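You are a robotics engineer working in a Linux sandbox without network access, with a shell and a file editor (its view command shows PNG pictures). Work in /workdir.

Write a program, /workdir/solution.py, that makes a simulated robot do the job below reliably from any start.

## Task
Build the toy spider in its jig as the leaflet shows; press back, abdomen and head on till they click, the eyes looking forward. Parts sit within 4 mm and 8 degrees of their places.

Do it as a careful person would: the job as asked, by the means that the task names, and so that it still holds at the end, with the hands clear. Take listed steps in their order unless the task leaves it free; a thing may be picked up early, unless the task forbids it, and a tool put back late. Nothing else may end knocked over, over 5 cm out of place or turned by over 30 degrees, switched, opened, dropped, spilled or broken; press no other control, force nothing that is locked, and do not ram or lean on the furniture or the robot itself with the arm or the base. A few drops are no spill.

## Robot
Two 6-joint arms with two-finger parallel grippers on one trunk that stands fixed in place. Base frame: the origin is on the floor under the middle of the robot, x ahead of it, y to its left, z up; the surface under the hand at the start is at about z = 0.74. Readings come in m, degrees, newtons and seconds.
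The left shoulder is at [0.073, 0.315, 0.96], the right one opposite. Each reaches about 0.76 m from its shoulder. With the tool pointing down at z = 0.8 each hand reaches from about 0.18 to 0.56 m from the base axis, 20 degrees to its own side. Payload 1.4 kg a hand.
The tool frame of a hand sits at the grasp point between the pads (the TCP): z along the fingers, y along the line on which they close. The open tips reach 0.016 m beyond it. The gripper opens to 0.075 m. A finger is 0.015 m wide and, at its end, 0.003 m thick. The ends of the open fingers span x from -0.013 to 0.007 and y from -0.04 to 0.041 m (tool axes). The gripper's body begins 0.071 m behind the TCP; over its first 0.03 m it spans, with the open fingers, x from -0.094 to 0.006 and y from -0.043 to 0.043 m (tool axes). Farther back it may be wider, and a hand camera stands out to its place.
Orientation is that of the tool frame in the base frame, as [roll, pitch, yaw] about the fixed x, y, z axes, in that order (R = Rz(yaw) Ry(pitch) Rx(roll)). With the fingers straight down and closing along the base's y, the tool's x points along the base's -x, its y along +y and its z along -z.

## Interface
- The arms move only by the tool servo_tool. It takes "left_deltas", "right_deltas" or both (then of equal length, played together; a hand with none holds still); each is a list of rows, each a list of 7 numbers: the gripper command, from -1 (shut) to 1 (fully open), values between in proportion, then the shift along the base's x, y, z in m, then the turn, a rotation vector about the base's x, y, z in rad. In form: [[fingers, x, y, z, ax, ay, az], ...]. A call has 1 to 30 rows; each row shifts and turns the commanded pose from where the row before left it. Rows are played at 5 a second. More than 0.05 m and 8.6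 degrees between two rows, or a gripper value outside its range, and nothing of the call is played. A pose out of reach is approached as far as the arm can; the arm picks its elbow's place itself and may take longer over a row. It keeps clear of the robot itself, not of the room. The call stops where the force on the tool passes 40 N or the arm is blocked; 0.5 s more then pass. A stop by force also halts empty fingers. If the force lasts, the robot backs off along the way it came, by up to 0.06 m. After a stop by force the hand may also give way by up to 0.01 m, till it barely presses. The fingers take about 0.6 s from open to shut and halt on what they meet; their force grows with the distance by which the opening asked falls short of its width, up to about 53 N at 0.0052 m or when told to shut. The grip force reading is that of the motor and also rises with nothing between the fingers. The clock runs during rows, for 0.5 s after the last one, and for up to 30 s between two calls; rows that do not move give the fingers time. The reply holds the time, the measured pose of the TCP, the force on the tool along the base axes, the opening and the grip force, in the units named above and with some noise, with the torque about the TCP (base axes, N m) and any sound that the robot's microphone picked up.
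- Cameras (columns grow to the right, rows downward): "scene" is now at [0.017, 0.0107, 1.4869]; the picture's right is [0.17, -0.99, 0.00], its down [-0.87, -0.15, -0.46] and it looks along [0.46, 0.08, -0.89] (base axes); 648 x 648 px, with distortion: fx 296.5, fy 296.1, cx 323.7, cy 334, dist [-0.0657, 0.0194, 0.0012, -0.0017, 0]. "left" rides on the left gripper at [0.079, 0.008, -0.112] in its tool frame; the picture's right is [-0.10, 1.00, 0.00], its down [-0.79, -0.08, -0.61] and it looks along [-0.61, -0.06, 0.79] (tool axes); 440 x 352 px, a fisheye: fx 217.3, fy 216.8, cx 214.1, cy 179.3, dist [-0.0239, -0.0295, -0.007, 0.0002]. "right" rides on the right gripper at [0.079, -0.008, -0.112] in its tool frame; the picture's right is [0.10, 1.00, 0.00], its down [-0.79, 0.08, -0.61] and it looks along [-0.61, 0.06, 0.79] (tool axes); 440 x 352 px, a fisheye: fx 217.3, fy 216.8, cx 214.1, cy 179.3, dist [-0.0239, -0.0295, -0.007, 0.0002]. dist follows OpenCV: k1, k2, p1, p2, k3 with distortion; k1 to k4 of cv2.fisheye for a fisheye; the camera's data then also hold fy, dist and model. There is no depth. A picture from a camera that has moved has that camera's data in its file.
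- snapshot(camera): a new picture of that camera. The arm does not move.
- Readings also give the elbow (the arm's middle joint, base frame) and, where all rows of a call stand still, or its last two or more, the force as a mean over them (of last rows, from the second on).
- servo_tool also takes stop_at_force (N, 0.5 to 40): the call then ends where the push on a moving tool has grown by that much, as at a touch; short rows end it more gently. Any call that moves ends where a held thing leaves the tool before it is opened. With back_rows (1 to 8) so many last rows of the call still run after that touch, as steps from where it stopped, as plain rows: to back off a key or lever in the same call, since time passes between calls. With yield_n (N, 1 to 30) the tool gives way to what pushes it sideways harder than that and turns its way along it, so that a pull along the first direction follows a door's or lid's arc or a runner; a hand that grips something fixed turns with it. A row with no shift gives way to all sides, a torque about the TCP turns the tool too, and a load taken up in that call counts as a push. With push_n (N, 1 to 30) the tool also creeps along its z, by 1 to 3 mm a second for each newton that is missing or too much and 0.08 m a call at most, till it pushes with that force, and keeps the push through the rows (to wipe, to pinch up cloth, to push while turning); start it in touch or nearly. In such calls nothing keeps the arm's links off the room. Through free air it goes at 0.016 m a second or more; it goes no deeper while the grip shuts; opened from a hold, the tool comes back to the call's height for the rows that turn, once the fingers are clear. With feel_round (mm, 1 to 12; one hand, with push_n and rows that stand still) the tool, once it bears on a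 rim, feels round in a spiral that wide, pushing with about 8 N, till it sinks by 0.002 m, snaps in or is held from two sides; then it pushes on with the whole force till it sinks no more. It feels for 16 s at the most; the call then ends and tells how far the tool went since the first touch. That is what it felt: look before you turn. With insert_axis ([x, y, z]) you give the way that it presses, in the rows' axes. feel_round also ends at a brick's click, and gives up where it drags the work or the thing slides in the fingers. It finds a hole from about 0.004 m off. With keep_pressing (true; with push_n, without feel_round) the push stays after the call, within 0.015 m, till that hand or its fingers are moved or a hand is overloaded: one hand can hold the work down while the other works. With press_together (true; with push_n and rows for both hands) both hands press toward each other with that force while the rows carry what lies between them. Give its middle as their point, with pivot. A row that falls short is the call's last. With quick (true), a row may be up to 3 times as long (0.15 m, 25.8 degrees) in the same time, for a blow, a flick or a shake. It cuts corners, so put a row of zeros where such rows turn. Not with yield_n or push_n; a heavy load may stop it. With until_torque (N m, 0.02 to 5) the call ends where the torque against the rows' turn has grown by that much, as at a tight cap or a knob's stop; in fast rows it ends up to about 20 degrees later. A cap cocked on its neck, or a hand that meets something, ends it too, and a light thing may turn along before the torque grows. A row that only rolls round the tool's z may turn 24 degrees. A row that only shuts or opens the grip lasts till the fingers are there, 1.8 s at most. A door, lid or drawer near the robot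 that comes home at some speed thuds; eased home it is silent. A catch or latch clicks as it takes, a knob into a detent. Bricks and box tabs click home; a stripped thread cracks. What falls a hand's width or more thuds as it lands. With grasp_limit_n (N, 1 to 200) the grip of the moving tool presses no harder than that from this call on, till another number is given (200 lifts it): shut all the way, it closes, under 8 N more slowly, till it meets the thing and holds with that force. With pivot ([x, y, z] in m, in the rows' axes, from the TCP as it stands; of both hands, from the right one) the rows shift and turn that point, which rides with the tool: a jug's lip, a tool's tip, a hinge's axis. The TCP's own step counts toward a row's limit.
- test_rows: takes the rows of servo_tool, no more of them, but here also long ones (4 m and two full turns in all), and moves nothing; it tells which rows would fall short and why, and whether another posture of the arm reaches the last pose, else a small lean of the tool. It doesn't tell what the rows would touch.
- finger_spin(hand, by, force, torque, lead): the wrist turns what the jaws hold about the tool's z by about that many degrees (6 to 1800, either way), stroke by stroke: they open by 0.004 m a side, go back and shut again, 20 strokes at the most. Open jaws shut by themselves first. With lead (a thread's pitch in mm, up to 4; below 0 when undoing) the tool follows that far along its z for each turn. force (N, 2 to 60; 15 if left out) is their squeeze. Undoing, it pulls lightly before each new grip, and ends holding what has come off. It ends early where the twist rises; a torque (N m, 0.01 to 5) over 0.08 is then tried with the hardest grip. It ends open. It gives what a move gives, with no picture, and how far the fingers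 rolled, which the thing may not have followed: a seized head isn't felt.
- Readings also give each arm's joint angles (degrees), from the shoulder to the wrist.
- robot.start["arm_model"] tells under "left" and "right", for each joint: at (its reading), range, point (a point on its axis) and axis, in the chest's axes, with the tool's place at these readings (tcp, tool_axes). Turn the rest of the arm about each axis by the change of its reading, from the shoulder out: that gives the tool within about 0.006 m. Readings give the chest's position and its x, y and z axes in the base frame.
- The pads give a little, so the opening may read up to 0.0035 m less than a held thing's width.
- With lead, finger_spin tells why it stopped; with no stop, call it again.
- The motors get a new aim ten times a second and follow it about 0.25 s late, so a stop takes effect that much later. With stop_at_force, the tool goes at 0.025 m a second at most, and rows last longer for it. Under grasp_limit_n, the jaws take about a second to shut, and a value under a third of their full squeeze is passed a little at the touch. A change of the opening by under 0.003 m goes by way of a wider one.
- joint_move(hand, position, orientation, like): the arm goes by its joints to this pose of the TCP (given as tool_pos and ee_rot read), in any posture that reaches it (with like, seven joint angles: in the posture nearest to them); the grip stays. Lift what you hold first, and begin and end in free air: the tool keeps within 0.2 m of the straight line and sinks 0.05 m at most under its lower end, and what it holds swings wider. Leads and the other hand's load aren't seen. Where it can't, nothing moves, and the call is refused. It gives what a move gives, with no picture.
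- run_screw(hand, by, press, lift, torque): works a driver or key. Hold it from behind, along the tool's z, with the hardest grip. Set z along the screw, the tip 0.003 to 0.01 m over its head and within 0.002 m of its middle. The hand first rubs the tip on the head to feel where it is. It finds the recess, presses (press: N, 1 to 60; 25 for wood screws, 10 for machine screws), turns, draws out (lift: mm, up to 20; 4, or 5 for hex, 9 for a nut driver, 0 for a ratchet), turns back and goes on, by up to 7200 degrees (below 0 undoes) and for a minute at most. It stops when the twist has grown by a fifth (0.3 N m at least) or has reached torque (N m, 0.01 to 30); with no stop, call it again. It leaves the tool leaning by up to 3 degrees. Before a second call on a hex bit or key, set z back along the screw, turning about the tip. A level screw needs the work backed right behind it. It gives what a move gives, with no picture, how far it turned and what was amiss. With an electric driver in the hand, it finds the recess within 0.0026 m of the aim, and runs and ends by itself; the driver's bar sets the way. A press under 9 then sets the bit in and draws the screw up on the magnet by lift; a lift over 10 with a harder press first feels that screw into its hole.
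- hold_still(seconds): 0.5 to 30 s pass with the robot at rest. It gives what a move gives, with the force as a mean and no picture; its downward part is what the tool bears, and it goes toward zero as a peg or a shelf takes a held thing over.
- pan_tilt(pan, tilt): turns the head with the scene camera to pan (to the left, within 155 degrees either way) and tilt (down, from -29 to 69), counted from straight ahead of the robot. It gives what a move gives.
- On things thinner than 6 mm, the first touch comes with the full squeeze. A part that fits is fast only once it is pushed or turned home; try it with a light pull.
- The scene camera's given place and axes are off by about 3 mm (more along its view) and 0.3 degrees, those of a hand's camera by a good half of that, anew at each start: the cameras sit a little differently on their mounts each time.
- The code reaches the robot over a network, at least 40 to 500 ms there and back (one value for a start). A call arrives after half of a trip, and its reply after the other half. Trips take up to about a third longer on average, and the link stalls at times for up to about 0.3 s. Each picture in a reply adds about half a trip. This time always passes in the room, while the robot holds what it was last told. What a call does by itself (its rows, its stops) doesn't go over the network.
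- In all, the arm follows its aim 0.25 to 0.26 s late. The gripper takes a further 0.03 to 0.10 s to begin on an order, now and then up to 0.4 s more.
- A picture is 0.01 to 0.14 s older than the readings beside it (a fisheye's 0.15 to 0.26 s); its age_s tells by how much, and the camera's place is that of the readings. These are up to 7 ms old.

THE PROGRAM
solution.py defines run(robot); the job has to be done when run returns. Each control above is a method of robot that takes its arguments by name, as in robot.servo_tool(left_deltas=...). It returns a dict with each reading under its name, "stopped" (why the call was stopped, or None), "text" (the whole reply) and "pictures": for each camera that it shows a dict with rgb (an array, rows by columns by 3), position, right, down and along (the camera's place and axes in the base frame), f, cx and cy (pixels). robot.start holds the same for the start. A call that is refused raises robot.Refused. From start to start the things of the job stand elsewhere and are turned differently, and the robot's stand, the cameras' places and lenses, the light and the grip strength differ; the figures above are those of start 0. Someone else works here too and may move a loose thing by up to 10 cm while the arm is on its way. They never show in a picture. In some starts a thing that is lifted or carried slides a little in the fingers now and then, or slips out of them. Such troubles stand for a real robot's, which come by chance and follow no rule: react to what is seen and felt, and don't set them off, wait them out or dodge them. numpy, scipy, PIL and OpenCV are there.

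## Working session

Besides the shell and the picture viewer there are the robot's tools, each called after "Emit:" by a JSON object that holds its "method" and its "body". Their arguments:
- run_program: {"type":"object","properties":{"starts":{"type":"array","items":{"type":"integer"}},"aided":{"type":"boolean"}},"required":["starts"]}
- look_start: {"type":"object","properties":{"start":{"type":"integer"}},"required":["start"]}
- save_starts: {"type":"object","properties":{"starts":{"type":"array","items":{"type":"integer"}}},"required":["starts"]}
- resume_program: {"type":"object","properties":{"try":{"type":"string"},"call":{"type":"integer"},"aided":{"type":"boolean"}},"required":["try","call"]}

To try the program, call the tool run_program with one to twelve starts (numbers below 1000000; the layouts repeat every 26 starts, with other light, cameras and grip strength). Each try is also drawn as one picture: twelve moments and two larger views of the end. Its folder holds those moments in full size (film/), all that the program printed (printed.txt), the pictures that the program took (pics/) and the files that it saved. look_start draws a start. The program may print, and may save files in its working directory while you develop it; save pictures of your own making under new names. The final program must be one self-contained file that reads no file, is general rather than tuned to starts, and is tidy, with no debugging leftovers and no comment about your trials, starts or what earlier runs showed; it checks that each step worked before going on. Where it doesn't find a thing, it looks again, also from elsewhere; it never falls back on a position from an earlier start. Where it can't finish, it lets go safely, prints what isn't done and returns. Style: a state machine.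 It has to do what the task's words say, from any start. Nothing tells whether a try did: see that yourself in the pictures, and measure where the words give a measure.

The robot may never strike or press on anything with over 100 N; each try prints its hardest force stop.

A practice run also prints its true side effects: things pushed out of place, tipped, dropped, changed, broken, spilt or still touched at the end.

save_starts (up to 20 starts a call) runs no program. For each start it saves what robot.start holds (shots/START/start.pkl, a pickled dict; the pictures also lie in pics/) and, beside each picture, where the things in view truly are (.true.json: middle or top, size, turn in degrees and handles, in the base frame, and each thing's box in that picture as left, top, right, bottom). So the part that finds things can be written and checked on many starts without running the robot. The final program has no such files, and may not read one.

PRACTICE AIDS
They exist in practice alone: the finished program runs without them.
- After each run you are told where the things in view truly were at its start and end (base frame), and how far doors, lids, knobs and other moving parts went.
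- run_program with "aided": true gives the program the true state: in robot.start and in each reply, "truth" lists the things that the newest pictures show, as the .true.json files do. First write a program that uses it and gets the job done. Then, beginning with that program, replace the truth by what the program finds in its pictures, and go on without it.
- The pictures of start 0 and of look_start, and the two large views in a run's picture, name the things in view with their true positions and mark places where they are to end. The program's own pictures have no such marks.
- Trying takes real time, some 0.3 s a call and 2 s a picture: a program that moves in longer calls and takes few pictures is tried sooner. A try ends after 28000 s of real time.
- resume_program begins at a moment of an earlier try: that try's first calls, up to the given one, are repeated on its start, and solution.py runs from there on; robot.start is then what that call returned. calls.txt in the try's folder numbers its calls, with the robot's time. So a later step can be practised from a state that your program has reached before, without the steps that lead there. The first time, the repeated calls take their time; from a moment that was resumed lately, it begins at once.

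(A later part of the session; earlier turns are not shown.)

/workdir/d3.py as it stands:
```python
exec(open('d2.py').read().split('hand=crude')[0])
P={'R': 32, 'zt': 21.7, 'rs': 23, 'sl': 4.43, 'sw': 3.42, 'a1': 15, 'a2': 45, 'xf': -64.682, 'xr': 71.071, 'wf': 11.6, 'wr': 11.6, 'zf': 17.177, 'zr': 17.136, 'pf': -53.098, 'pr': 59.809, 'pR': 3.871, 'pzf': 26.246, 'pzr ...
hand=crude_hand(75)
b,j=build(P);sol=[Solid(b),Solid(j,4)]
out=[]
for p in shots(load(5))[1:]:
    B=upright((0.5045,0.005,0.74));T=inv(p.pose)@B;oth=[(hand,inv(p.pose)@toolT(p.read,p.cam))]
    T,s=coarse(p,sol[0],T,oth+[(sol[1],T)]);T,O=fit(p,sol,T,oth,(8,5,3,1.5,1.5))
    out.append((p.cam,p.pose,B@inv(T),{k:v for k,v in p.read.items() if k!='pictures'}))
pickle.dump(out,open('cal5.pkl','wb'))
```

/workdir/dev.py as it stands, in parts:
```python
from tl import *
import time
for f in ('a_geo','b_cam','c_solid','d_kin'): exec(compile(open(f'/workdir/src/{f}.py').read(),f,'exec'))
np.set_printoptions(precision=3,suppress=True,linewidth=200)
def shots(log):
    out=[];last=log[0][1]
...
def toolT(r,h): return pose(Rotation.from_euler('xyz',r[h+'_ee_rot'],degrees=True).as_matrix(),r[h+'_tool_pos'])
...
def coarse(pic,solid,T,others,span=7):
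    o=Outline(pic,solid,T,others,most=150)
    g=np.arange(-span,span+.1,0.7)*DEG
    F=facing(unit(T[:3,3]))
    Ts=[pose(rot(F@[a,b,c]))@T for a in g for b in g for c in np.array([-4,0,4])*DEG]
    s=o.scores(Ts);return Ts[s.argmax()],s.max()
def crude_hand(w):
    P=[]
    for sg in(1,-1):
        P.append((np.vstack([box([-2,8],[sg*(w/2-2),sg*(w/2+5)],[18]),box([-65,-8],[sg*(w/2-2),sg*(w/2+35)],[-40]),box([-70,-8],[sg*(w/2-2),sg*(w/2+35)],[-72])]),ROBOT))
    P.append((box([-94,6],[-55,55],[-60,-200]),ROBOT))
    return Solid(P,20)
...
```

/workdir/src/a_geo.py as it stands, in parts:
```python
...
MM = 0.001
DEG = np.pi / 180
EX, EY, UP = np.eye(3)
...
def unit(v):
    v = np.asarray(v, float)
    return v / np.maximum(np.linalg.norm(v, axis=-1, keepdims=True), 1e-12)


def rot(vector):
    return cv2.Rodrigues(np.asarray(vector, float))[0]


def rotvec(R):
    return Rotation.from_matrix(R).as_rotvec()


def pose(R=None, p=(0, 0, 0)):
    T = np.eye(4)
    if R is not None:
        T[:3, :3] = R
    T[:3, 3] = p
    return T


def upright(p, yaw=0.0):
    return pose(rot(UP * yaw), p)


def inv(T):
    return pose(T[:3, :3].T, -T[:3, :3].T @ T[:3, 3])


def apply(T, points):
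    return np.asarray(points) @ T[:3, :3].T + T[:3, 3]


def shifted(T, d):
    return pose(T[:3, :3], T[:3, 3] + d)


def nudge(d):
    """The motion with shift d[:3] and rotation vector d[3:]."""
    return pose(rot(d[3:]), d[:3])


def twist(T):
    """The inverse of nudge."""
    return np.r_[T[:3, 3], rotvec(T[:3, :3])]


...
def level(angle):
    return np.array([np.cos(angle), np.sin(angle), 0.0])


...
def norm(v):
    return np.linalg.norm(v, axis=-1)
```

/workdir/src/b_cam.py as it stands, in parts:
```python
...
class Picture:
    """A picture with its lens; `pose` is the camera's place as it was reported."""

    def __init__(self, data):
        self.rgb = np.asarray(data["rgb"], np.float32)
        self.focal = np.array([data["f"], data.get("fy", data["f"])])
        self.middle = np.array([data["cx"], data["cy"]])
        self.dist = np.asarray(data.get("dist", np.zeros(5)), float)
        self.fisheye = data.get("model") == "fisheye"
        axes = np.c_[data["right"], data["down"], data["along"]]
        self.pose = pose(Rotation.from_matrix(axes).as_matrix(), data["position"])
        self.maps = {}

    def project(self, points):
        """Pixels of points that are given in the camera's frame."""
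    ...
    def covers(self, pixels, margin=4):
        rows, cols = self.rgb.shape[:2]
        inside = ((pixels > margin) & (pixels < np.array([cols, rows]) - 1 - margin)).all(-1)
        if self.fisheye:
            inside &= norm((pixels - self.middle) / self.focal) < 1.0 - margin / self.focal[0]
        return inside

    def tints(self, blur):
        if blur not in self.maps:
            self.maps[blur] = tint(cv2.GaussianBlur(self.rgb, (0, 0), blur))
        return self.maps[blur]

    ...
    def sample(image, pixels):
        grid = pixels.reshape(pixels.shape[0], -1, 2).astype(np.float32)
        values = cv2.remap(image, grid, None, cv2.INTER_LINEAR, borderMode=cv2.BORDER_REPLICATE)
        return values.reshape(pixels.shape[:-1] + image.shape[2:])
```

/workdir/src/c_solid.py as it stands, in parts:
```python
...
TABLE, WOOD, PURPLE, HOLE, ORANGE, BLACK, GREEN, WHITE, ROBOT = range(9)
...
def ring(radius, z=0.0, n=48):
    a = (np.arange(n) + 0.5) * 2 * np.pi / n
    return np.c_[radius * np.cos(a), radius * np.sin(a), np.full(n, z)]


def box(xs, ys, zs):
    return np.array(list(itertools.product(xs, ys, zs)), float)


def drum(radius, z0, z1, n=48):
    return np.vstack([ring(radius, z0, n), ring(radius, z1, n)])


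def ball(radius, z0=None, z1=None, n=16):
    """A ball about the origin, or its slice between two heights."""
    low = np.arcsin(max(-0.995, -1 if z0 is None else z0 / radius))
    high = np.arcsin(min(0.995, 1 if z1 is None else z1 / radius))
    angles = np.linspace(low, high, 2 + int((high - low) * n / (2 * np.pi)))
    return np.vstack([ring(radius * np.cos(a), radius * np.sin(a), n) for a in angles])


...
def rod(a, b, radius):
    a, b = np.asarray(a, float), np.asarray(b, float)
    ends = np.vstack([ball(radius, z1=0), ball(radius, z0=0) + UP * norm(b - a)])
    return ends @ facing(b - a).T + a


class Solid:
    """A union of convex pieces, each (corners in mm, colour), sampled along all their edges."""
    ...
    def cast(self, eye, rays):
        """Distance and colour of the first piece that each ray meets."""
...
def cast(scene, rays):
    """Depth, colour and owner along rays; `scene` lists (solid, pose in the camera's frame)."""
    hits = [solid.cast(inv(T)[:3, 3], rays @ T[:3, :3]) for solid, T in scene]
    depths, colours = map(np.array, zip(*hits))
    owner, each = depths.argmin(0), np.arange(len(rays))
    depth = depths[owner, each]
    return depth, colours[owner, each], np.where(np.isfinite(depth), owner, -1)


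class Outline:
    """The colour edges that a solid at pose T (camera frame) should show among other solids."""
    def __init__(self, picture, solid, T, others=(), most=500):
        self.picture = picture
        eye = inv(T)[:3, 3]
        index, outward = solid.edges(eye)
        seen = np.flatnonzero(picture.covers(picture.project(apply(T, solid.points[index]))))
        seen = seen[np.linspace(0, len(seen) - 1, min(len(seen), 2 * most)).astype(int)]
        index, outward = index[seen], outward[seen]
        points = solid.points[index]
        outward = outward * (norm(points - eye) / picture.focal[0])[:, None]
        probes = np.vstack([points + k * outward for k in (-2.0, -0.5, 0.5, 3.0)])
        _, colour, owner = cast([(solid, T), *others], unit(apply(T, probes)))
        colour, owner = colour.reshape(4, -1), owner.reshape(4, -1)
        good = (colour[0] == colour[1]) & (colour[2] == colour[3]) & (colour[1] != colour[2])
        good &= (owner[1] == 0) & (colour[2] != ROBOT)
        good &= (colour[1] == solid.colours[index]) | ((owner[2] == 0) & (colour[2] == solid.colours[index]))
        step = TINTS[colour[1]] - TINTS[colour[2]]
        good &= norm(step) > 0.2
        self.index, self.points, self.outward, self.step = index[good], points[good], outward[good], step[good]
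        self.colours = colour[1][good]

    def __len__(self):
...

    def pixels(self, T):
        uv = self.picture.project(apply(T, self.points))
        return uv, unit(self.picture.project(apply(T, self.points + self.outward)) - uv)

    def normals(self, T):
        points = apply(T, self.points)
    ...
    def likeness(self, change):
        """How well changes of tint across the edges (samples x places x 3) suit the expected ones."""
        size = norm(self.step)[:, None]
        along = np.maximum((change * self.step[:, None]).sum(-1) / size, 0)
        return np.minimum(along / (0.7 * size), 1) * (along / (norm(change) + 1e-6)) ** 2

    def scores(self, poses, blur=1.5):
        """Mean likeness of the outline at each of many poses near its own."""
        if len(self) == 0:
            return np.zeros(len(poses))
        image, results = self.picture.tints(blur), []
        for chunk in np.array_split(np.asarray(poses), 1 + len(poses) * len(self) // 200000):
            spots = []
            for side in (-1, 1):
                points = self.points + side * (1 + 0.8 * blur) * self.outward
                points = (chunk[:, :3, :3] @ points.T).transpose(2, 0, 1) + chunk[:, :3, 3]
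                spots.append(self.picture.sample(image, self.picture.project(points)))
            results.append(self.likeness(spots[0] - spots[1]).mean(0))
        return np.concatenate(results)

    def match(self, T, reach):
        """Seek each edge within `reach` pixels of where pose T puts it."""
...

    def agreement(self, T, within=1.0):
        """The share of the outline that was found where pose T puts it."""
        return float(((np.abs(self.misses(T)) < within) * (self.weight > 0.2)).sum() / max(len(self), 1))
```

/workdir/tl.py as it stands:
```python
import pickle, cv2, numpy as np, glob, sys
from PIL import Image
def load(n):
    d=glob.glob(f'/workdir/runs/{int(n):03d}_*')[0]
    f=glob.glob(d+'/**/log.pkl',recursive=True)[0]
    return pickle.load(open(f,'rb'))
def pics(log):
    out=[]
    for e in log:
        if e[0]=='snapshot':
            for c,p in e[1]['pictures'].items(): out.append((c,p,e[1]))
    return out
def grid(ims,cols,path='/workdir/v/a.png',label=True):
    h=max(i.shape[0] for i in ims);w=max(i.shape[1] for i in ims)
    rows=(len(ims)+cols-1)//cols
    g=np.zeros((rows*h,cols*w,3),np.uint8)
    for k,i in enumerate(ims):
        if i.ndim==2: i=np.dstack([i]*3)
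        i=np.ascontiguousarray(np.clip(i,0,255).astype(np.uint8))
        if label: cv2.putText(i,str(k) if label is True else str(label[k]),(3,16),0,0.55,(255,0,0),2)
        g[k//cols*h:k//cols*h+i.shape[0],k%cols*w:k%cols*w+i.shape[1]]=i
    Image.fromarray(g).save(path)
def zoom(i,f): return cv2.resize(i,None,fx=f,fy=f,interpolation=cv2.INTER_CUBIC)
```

```bash
cd /workdir; cat > d8.py <<'EOF'
exec(open('d3.py').read().split('out=[]')[0])
import re
np.set_printoptions(precision=1)
for run in map(int,sys.argv[1:]):
    L=load(run);B=upright((0.5045,0.105,0.74));D={};T=None
    for i,e in enumerate(L):
        if e[0]=='snapshot':
            p=Picture(e[1]['pictures']['left']);pe=L[i-1];r=pe[1];M=toolT(r,'left')
            if T is None: X=inv(p.pose)@M
            oth=[(crude_hand(r['left_width']*1000),X)]
            if T is None: T=inv(p.pose)@B;T,s=coarse(p,sol[0],T,oth+[(sol[1],T)])
            else: T=inv(p.pose)@W
            T,O=fit(p,sol,T,oth,(8,5,3,1.5,1.5));W=p.pose@T
            C=pe[3]['left'];Tt=B@inv(T)@X;M=p.pose@X
            f=lambda A:np.r_[(A[:3,3]-C[:3,3])*1000,rotvec(A[:3,:3]@C[:3,:3].T)/DEG]
            D.setdefault(pe[2].get('tag',-1),[]).append((f(Tt),f(M),r,C))
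    m=np.mean([d[0] for k in range(4) for d in D[k]],0)
    for k in range(6):
        print(k,'true sd',np.std([d[0] for d in D[k]],0).round(2).tolist(),'read sd',np.std([d[1] for d in D[k]],0).round(2).tolist(),'mean',np.mean([d[1] for d in D[k]],0))
    for d in D[6][3:]: print(round(d[3][2,3],3),d[0]-m,d[1],np.array(d[2]['left_mean force']) if 'left_mean force' in d[2] else '',d[2]['stopped'] or '')
EOF
python3 d8.py 7 8
```

```text
0 true sd [1.41, 0.95, 1.39, 0.1, 0.28, 0.18] read sd [1.22, 0.72, 1.16, 0.09, 0.27, 0.22] mean [-0.1  0.3  0.  -0.1 -0.1  0.1]
1 true sd [0.67, 1.18, 1.44, 0.07, 0.23, 0.14] read sd [0.46, 0.4, 1.22, 0.07, 0.22, 0.2] mean [ 0.1  0.3 -0.2 -0.1 -0.   0.1]
2 true sd [0.36, 0.37, 0.74, 0.1, 0.07, 0.1] read sd [0.35, 0.49, 0.68, 0.08, 0.06, 0.07] mean [-0.4 -0.5 -0.   0.  -0.1 -0.1]
3 true sd [0.45, 0.44, 0.63, 0.07, 0.07, 0.1] read sd [0.49, 0.23, 0.47, 0.07, 0.06, 0.08] mean [-0.2 -0.5  0.7  0.1 -0.   0.1]
4 true sd [0.43, 0.55, 0.34, 0.02, 0.04, 0.13] read sd [0.29, 0.34, 0.5, 0.02, 0.05, 0.2] mean [-0.7 -0.4  1.8  0.1  0.1  0.1]
5 true sd [0.1, 0.04, 0.17, 0.01, 0.02, 0.01] read sd [0.09, 0.05, 0.12, 0.01, 0.02, 0.0] mean [-1.3 -0.8  1.5  0.1  0.1  0.3]
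0.773 [-2.  -1.4  2.3  0.1 -0.1  0.2] [-1.9 -0.5  1.8  0.2 -0.   0.3] [-0.3 -0.3  1.9] 
0.77 [-1.9 -1.2  1.6  0.1 -0.   0.1] [-1.7 -0.6  1.3  0.3  0.1  0.2] [-1.6  0.2  2.2] 
0.767 [-1.2 -1.5  2.6  0.1 -0.2  0.2] [-1.  -0.3  2.1  0.2 -0.1  0.3] [-0.1 -0.4  2.4] 
0.764 [-1.6 -1.3  2.3  0.1 -0.2  0.2] [-1.7 -0.2  1.8  0.2 -0.1  0.3] [-0.3 -0.5  2.5] 
0.761 [-1.6 -1.3  5.3  0.1 -0.2  0.2] [-1.7 -0.2  3.7  0.2 -0.   0.3] [-9.   2.1 12.9] 
0.758 [-1.6 -1.3  8.2  0.1 -0.2  0.2] [-1.9 -0.8  5.5  0.3  0.1  0.2] [-14.6   3.7  22.4] 
0.755 [-1.6 -1.3 11.2  0.2 -0.3  0.1] [-2.1 -0.   7.7  0.4  0.1  0.3] [-17.7   4.2  31.1] 
0.752 [-1.6 -1.4 14.2  0.3 -0.3  0.2] [-3.4  0.4  7.   0.6  0.5  0.2] [-19.1   4.8  33.4] 
0.749 [-1.1 -0.6 17.2  0.6 -0.3  0.4] [-1.6  0.3 14.7  0.8 -0.   0.5]  stopped in row 2 (left hand): the force on the tool passed its limit at 43 N (the readings are from after the stop); the commanded pose is now the measured oneTraceback (most recent call last):
  File "/workdir/d8.py", line 5, in <module>
    L=load(run);B=upright((0.5045,0.105,0.74));D={};T=None
  File "/workdir/tl.py", line 4, in load
    d=glob.glob(f'/workdir/runs/{int(n):03d}_*')[0]
      ~~~~~~~~~~~~~~~~~~~~~~~~~~~~~~~~~~~~~~~~~~^^^
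IndexError: list index out of range
```

```bash
cd /workdir
python3 - <<'EOF'
s=open('/workdir/tl.py').read()
s=s.replace("def load(n):\n    d=glob.glob(f'/workdir/runs/{int(n):03d}_*')[0]","def load(n,s=None):\n    d=glob.glob(f'/workdir/runs/{int(n):03d}_'+('*' if s is None else f'start{s}'))[0]")
open('/workdir/tl.py','w').write(s)
EOF
cat > src/e_shapes.py <<'EOF'
# ---------------------------------------------------------------- the shapes of the kit and the hand (mm)

TABLE_Z = 0.74
TAB = np.array([4.0, 3.0, 12.0]) * MM           # a leg's tab: half its length, half its width, its depth
KNEE_RADIUS = 7 * MM


def lathe(profile, n=48):
    return np.vstack([ring(radius, z, n) for radius, z in profile])


class Shape:
    """A kind of thing. `heart` is the point by which it is sought and held, `width` its width there."""

    def __init__(self, name, pieces, colour=ROBOT, heart=(0, 0, 0), width=0, step=1.2, round_=False):
        self.name, self.solid, self.colour, self.round = name, Solid(pieces, step), colour, round_
        self.heart, self.width = np.array(heart) * MM, width * MM
        cells = np.unique((self.solid.points / (3 * MM)).round(), axis=0, return_index=True)[1]
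        self.cloud = self.solid.points[cells]


def leg_shape(name, colour, knee, ankle, foot):
    """A leg in the x-z plane; the origin is where its tab meets the hip plate."""
    knee, ankle, foot = (np.array([x, 0, z]) for x, z in (knee, ankle, foot))
    pieces = [box((-4, 14), (-3.05, 3.05), (0, 5)), box((-4, 4), (-3, 3), (-12, 1)),
              rod((13.2, 0, 1.8), knee, 2.9), drum(6.95, -5.9, 5.9, 24)[:, (0, 2, 1)] + knee,
              rod(knee, ankle, 2.9), ball(3.85) + ankle, rod(ankle, foot, 2.6)]
    return Shape(name, [(piece, colour) for piece in pieces], colour, knee, 14, 1.0)


def head_shape():
    """The eyes look along x."""
    pieces = [(ball(17, z0=-16, n=48), GREEN)]
    for side in (-1, 1):
        R = rot(UP * side * 24.4 * DEG) @ rot(EY * 65.5 * DEG)
        pieces += [(lathe([(5.4, 16.1), (5.3, 17.2), (4.0, 18.4)], 24) @ R.T, WHITE),
                   (lathe([(2.3, 18.4), (2.0, 19.2)], 16) @ R.T, BLACK)]
    return Shape("head", [(piece + (0, 0, 16), colour) for piece, colour in pieces], GREEN, (0, 0, 16), 34, 0.8)


def abdomen_shape():
    bands = (-23, -8.8, -4.8, 2.2, 6.3, 13.2, 16.9, 25)
    pieces = [(ball(25, low, high, 48) + (0, 0, 23), (ORANGE, BLACK)[i % 2])
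              for i, (low, high) in enumerate(zip(bands, bands[1:]))]
    return Shape("abdomen", pieces, ORANGE, (0, 0, 23), 50, round_=True)


def finger_shape(side):
    """The gripping face lies at y = 0."""
    levels = [box((back, front), (side * 0.7, side * thick), (z,)) for z, back, front, thick in (
        (16, -5.9, 2.9, 2), (13, -10.4, 5.6, 2.6), (-5, -24.4, 4.7, 6.2), (-22, -37, 4.7, 11.7),
        (-42, -60, 4.7, 20.3), (-62, -60, 4.7, 28))]
    return Shape("finger", [(np.vstack(part), ROBOT) for part in (levels[:3], levels[2:4], levels[3:])], step=1.5)


SOCKETS = {angle: upright(level(angle * DEG) * 23 * MM + UP * 21.8 * MM, angle * DEG)
           for angle in (75, 105, -75, -105, 45, 135, -45, -135)}
PEGS = {"back": upright((0, 0, 28 * MM)), "abdomen": upright((60 * MM, 0, 18 * MM)),
        "head": upright((-53 * MM, 0, 18 * MM), np.pi)}
PEG_HEIGHTS = {"back": 10 * MM, "abdomen": 8 * MM, "head": 8 * MM}
SLOTS = [upright(np.array([-40.3, y, 22]) * MM) for y in (69, 23, -23, -69)]

SHORT_LEG = leg_shape("short leg", ORANGE, (32.8, 35.8), (60.0, 15.7), (72.1, -13.4))
LONG_LEG = leg_shape("long leg", BLACK, (40.0, 39.7), (73.2, 15.7), (87.9, -13.2))
BACK = Shape("back", [(lathe([(28, 0), (28, 8.8), (25.4, 14), (18.9, 20), (9.2, 24)], 64), BLACK)],
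             BLACK, (0, 0, 7), 56, round_=True)
ABDOMEN, HEAD = abdomen_shape(), head_shape()
BELLY = Shape("belly", [(piece, PURPLE) for piece in (
    drum(32, 6, 21.8, 96), box((-64.7, 71.1), (-11.6, 11.6), (6, 17.3)), drum(12, 20, 28), drum(3.9, 20, 38, 16),
    drum(3.9, 10, 26, 16) + (-53, 0, 0), drum(3.9, 10, 26, 16) + (60, 0, 0))]
    + [(apply(T, box((-4.43, 4.43), (-3.42, 3.42), (-0.02, 0.02)) * MM) / MM, HOLE) for T in SOCKETS.values()],
    PURPLE, (0, 0, 22))
JIG = Shape("jig", [(piece, WOOD) for piece in (
    box((-104.3, 104.3), (-111.3, 111.3), (0, 6)), box((-71, -64.5), (-11, 11), (6, 12)),
    *(box(xs, (side * 11.5, side * 17.5), (6, 12)) for xs in ((-62, -44), (46, 66)) for side in (-1, 1)))],
    WOOD, step=4)
RACK = Shape("rack", [(box((-60, 60), (-92, 92), (0, 5.1)), WOOD), (np.vstack(
    [drum(4, 0, 22, 16) + (x, y, 0) for x in (-53, -27.4) for y in (-85.8, 85.8)]), WOOD)], WOOD, (0, 0, 5), step=3)
FINGERS = {side: finger_shape(side) for side in (-1, 1)}
PALM = Shape("palm", [(piece, ROBOT) for piece in (
    box((-62, 7), (-40, 40), (-56, -72)), box((-94, 7), (-48, 48), (-68, -104)),
    drum(34, -205, -100, 12) + (-44.5, 0, 0))], step=8)
CAMERA = Shape("camera", [(box((-14, 14), (-22, 22), (-28, -3)) @ rot(-37.6 * DEG * EY).T + (79, 0, -112.6), ROBOT),
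                          (rod((-15, 0, -135), (85, 0, -130), 9), ROBOT)], step=8)


class Thing:
    """A shape at a pose in the room."""

    def __init__(self, shape, T):
        self.shape, self.pose = shape, T

    @property
    def heart(self):
        return apply(self.pose, self.shape.heart)


EOF
cat > src/f_fit.py <<'EOF'
# ---------------------------------------------------------------- finding things in pictures

def spread(shift, turn):
    """Standard deviations of a pose, from mm and degrees (one number or one for each axis)."""
    return np.maximum(np.r_[np.broadcast_to(shift, 3) * MM, np.broadcast_to(turn, 3) * DEG], 1e-7)


FIXED = spread(0, 0)
EDGE_NOISE = 0.8    # pixels; generous, since neighbouring samples err alike


def outline_of(picture, thing, scene, most=500):
    to_camera = inv(picture.pose)
    others = [(t.shape.solid, to_camera @ t.pose) for t in scene if t is not thing] + picture.hidden_by
    return Outline(picture, thing.shape.solid, to_camera @ thing.pose, others, most)


def adjust(views, things, scene, reaches=(3, 1.5, 1.5)):
    """Move cameras and things till the things' outlines lie on the edges in the pictures.

    `views` and `things` map each picture and thing to the spread of its present pose; the rest of
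    `scene` only hides them. Returns, for each thing, the share of its outline that was found.
    """
    movers = {**views, **things}
    first = {m: m.pose for m in movers}
    pivots = {m: m.pivot if m in views else pose(p=m.shape.heart) for m in movers}
    columns = {m: np.arange(6) + 6 * i for i, m in enumerate(movers)}
    prior = np.concatenate(list(movers.values())) ** -2
    scene = list(things) + [t for t in scene if t not in things]
    for reach in reaches:
        outlines = {(v, t): outline_of(v, t, scene) for v in views for t in things}
        for (view, thing), outline in outlines.items():
            outline.match(inv(view.pose) @ thing.pose, reach)
        for _ in range(4):
            gone = np.concatenate([twist(inv(first[m] @ pivots[m]) @ m.pose @ pivots[m]) for m in movers])
            H, g = np.diag(prior), prior * gone
            for (view, thing), outline in outlines.items():
                T = inv(view.pose) @ thing.pose
                misses, points = outline.misses(T), apply(T, outline.points)
                slope = np.stack([outline.misses(shifted(T, 1e-5 * e)) - misses for e in np.eye(3)], 1) / 1e-5
                J = np.hstack([sign * np.c_[slope @ F[:3, :3], np.cross(points - F[:3, 3], slope) @ F[:3, :3]]
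                               for sign, F in ((-1, pivots[view]), (1, T @ pivots[thing]))])
                weight = outline.weight / (1 + (3 * misses / reach) ** 2) / EDGE_NOISE ** 2
                both = np.r_[columns[view], columns[thing]]
                H[np.ix_(both, both)] += J.T @ (J * weight[:, None])
                g[both] += J.T @ (weight * misses)
            step = -np.linalg.solve(H, g)
            for m in movers:
                m.pose = m.pose @ pivots[m] @ nudge(step[columns[m]]) @ inv(pivots[m])
    trace(outlines)  # dbg
    return {t: sum(outlines[v, t].hits(inv(v.pose) @ t.pose) for v in views)
            / (5 + sum(len(outlines[v, t]) for v in views)) for t in things}


def rate(picture, things, scene, motions, blur=1.5, most=60):
    """How well the things would suit the picture after each of many small motions in the room."""
    to_camera = inv(picture.pose)
    scene = list(things) + [t for t in scene if t not in things]
    return np.mean([outline_of(picture, t, scene, most).scores(to_camera @ motions @ t.pose, blur) for t in things], 0)


def steps(span, step):
    return np.arange(-int(span / step), int(span / step) + 1) * step


def motions_about(point, turns, shifts):
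    """Every combination of a turn (rotation vectors) about a point and a shift."""
    R = Rotation.from_rotvec(np.reshape(turns, (-1, 3))).as_matrix()
    shifts = np.reshape(shifts, (-1, 3))
    motions = np.tile(np.eye(4), (len(R), len(shifts), 1, 1))
    motions[..., :3, :3] = R[:, None]
    motions[..., :3, 3] = (point - R @ point)[:, None] + shifts
    return motions.reshape(-1, 4, 4)


def slides(point, span, step, turn=0.0, turn_step=1.0):
    """Motions on the table: shifts in mm, and turns in degrees about a point."""
    along = steps(span, step) * MM
    return motions_about(point, np.outer(steps(turn, turn_step) * DEG, UP), box(along, along, (0,)))


def snap_to(picture, things, scene, motions, blur=1.5):
    """Give the things whichever of the motions suits the picture best."""
    scores = rate(picture, things, scene, motions, blur)
    for thing in things:
        thing.pose = motions[scores.argmax()] @ thing.pose
    return scores.max()


def table_tint(picture):
    """The tint of the table cloth, which covers most of the ground before the robot."""
    spots = picture.project(apply(inv(picture.pose), box(steps(0.2, 0.02) + 0.45, steps(0.4, 0.02), (TABLE_Z,))))
    return np.median(picture.sample(picture.tints(1.0), spots[picture.covers(spots)]), axis=0)


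def looks(picture, colour):
    """A generous mask of the pixels that may have this colour."""
    light, red, blue = np.moveaxis(picture.tints(1.0) - table_tint(picture), -1, 0)
    return {WOOD: (red > 0.13) & (blue < 0.05), PURPLE: (red > 0.15) & (blue > 0.25), BLACK: light < -0.25,
            ORANGE: (red > 0.4) & (blue < 0.05), GREEN: (red < -0.15) & (blue < -0.12)}[colour]


def sweep(picture, members, scene, step, turn_step, patch, keep=4, blur=1.5):
    """Seek a rigid group anywhere on the table. `members` lists (shape, pose) about a point on the table.

    Only places are tried where the first shape's colour fills a patch (mm) about its heart.
    Returns the best few different poses of the group.
    """
    shape, T = members[0]
    heart = apply(T, shape.heart)
    places = box(steps(0.36, step * MM) + 0.5, steps(0.7, step * MM), (TABLE_Z + heart[2],))
    to_camera = inv(picture.pose)
    spots = picture.project(apply(to_camera, places[:, None] + np.vstack([ring(0, n=2), ring(patch * MM, n=6)])))
    filled = picture.sample(looks(picture, shape.colour).astype(np.float32), spots) * picture.covers(spots)
    places = places[filled.mean(1) > 0.6]
    if len(places):
        known = [(t.shape.solid, to_camera @ t.pose) for t in scene] + picture.hidden_by
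        depth, colour, _ = cast(known, unit(apply(to_camera, places)))
        places = places[(depth > norm(apply(to_camera, places))) & (colour != shape.colour)]
    tiles = np.floor(places[:, :2] / 0.15) @ (1, 100)
    found = []
    for tile in np.unique(tiles):
        here = places[tiles == tile]
        middle = here.mean(0)
        for yaw in np.arange(0, 360, 360 if turn_step >= 360 else 5 * turn_step) * DEG:
            frame = upright(middle, yaw) @ pose(p=-heart)
            turns = np.outer(steps(0 if turn_step >= 360 else 2, 1) * turn_step * DEG, UP)
            motions = motions_about(middle, turns, here - middle)
            scores = rate(picture, [Thing(s, frame @ T) for s, T in members], scene, motions, blur, 40)
            found += [(scores[i], motions[i] @ frame) for i in np.argsort(-scores)[:40]]
    best = []
    for _, frame in sorted(found, key=lambda item: -item[0]):
        if len(best) < keep and all(norm(apply(frame, heart) - apply(b, heart)) > 0.025
                                    or frame[:3, 0] @ b[:3, 0] < 0.8 for b in best):
            best.append(frame)
    return best


EOF
python3 - <<'EOF'
import re
s=open('/workdir/src/c_solid.py').read()
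s=s.replace('''    def agreement(self, T, within=1.0):
        """The share of the outline that was found where pose T puts it."""
        return float(((np.abs(self.misses(T)) < within) * (self.weight > 0.2)).sum() / max(len(self), 1))
''','''    def hits(self, T):
        """How many samples were found where pose T puts them."""
        return np.count_nonzero((np.abs(self.misses(T)) < 1.0) & (self.weight > 0.2))
''')
s=s.replace('''    def pixels(self, T):
        uv = self.picture.project(apply(T, self.points))
        return uv, unit(self.picture.project(apply(T, self.points + self.outward)) - uv)

''','')
s=s.replace('''    hits = [solid.cast(inv(T)[:3, 3], rays @ T[:3, :3]) for solid, T in scene]
    depths, colours = map(np.array, zip(*hits))
    owner, each = depths.argmin(0), np.arange(len(rays))
    depth = depths[owner, each]
    return depth, colours[owner, each], np.where(np.isfinite(depth), owner, -1)
''','''    depth, colour, owner = np.full(len(rays), np.inf), np.full(len(rays), TABLE), np.full(len(rays), -1)
    for number, (solid, T) in enumerate(scene):
        distance, met = solid.cast(inv(T)[:3, 3], rays @ T[:3, :3])
        nearer = distance < depth
        depth[nearer], colour[nearer], owner[nearer] = distance[nearer], met[nearer], number
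    return depth, colour, owner
''')
s=s.replace("results.append(self.likeness(spots[0] - spots[1]).mean(0))","results.append(self.likeness(spots[0] - spots[1]).sum(0) / (len(self) + 3))")
s=s.replace("        self.colours = colour[1][good]\n","")
open('/workdir/src/c_solid.py','w').write(s)
s=open('/workdir/src/b_cam.py').read()
s=s.replace('''    """A picture with its lens; `pose` is the camera's place as it was reported."""
''','''    """A picture with its lens and the camera's pose.

    `pivot` is the frame about which that pose errs, and `hidden_by` lists the robot's own solids
    in the way; both are given in the camera's frame.
    """
''').replace("        self.maps = {}\n","        self.pivot, self.hidden_by, self.maps = np.eye(4), [], {}\n")
s=s.replace('''        grid = pixels.reshape(pixels.shape[0], -1, 2).astype(np.float32)
        values = cv2.remap(image, grid, None, cv2.INTER_LINEAR, borderMode=cv2.BORDER_REPLICATE)
        return values.reshape(pixels.shape[:-1] + image.shape[2:])
''','''        count = pixels.size // 2
        grid = np.zeros((count // 1024 + 1, 1024, 2), np.float32)
        grid.reshape(-1, 2)[:count] = pixels.reshape(-1, 2)
        values = cv2.remap(image, grid, None, cv2.INTER_LINEAR, borderMode=cv2.BORDER_REPLICATE)
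        return values.reshape((-1,) + image.shape[2:])[:count].reshape(pixels.shape[:-1] + image.shape[2:])
''')
open('/workdir/src/b_cam.py','w').write(s)
s=open('/workdir/dev.py').read()
s=s.replace("'d_kin')","'d_kin','e_shapes','f_fit')").replace("import time\n","import time\ndef trace(o):\n    global LAST;LAST=o\n")
open('/workdir/dev.py','w').write(s)
EOF
cat > d1.py <<'EOF'
from dev import *
import json
np.set_printoptions(precision=2)
ON=spread((8,8,1),(.3,.3,4))
for s in range(26):
    d=pickle.load(open(f'shots/{s}/start.pkl','rb'));p=Picture(d['pictures']['scene'])
    if d['left_tool_pos'][1]<0.4 or d['right_tool_pos'][1]>-0.38: continue
    tr=json.load(open(f'shots/{s}/pics/000_scene.true.json'))['things']
    t0=time.time();scene=[];out=[]
    def best(groups,*a):
        R=[]
        for mem in groups:
            for F in sweep(p,mem,scene,*a):
                th=[Thing(sh,F@T) for sh,T in mem]
                sc=snap_to(p,th,scene,slides(th[0].heart,6,2,4*(len(th)>1),2),1.0)
                R.append((sc,th))
        R.sort(key=lambda r:-r[0]);th=R[0][1];scene.extend(th)
        other=[r[0] for r in R if norm(r[1][-1].heart-th[-1].heart)>0.03]
        t=th[-1];c=apply(t.pose,[0.044 if 'leg' in t.shape.name else 0,0,0])
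        e=min([norm(c[:2]-x['centre'][:2]) for x in tr if x['name'].endswith(t.shape.name)]+[9])
        out.append(f"{th[0].shape.name} {R[0][0]:.2f}/{(other+[0])[0]:.2f} e{e*1000:.0f}")
    best([[(BELLY,np.eye(4)),(JIG,np.eye(4))]],6,6,18)
    for i in range(2): best([[(RACK,np.eye(4))]+list(zip(L,SLOTS)) for L in([SHORT_LEG]*2+[LONG_LEG]*2,[LONG_LEG]*2+[SHORT_LEG]*2)],8,6,35)
    for sh,pa in((BACK,18),(ABDOMEN,12),(HEAD,9)): best([[(sh,np.eye(4))]],3,360,pa)
    print(s,round(time.time()-t0,1),scene[0].pose[:2,3].round(3),out)
EOF
python3 d1.py
```

```text
0 34.2 [0.55 0.16] ['belly 0.76/0.00 e9000', 'rack 0.56/0.38 e8', 'rack 0.38/0.28 e2', 'back 0.94/0.52 e6', 'abdomen 0.55/0.31 e6', 'head 0.59/0.56 e416']
1 51.5 [0.55 0.  ] ['belly 0.73/0.00 e9000', 'rack 0.60/0.57 e11', 'rack 0.57/0.38 e2', 'back 0.95/0.58 e1', 'abdomen 0.70/0.34 e3', 'head 0.84/0.60 e2']
6 48.5 [0.51 0.01] ['belly 0.77/0.00 e9000', 'rack 0.61/0.54 e11', 'rack 0.54/0.36 e4', 'back 0.95/0.63 e9', 'abdomen 0.74/0.30 e4', 'head 0.66/0.64 e309']
8 56.7 [0.56 0.01] ['belly 0.70/0.00 e9000', 'rack 0.54/0.42 e7', 'rack 0.42/0.30 e2', 'back 0.94/0.60 e4', 'abdomen 0.46/0.29 e5', 'head 0.84/0.56 e8']
9 71.2 [0.51 0.  ] ['belly 0.72/0.00 e9000', 'rack 0.62/0.55 e1', 'rack 0.55/0.36 e7', 'back 0.95/0.54 e1', 'abdomen 0.64/0.34 e1', 'head 0.87/0.55 e1']
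11 50.7 [0.56 0.01] ['belly 0.77/0.00 e9000', 'rack 0.57/0.49 e4', 'rack 0.49/0.37 e6', 'back 0.94/0.63 e2', 'abdomen 0.58/0.36 e3', 'head 0.57/0.51 e375']
12 21.2 [0.51 0.11] ['belly 0.74/0.00 e9000', 'rack 0.58/0.58 e2', 'rack 0.58/0.36 e6', 'back 0.95/0.55 e8', 'abdomen 0.69/0.37 e5', 'head 0.82/0.58 e6']
14 18.3 [0.51 0.11] ['belly 0.81/0.00 e9000', 'rack 0.57/0.48 e6', 'rack 0.48/0.36 e7', 'back 0.96/0.49 e12', 'abdomen 0.66/0.38 e8', 'head 0.66/0.63 e8']
15 28.3 [0.51 0.  ] ['belly 0.71/0.00 e9000', 'rack 0.60/0.55 e3', 'rack 0.55/0.35 e8', 'back 0.94/0.60 e2', 'abdomen 0.69/0.32 e3', 'head 0.85/0.57 e1']
18 29.0 [0.56 0.  ] ['belly 0.76/0.00 e9000', 'rack 0.58/0.51 e4', 'rack 0.51/0.36 e8', 'back 0.95/0.61 e3', 'abdomen 0.60/0.34 e3', 'head 0.83/0.60 e4']
19 35.8 [0.51 0.01] ['belly 0.78/0.00 e9000', 'rack 0.59/0.52 e7', 'rack 0.52/0.36 e5', 'back 0.96/0.60 e6', 'abdomen 0.65/0.33 e1', 'head 0.91/0.61 e2']
20 23.2 [0.5  0.11] ['belly 0.77/0.00 e9000', 'rack 0.53/0.42 e4', 'rack 0.42/0.30 e7', 'back 0.95/0.48 e2', 'abdomen 0.60/0.29 e1', 'head 0.57/0.43 e183']
23 33.8 [0.56 0.06] ['belly 0.75/0.00 e9000', 'rack 0.59/0.53 e8', 'rack 0.53/0.41 e6', 'back 0.95/0.62 e9', 'abdomen 0.60/0.39 e4', 'head 0.68/0.00 e4']
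```

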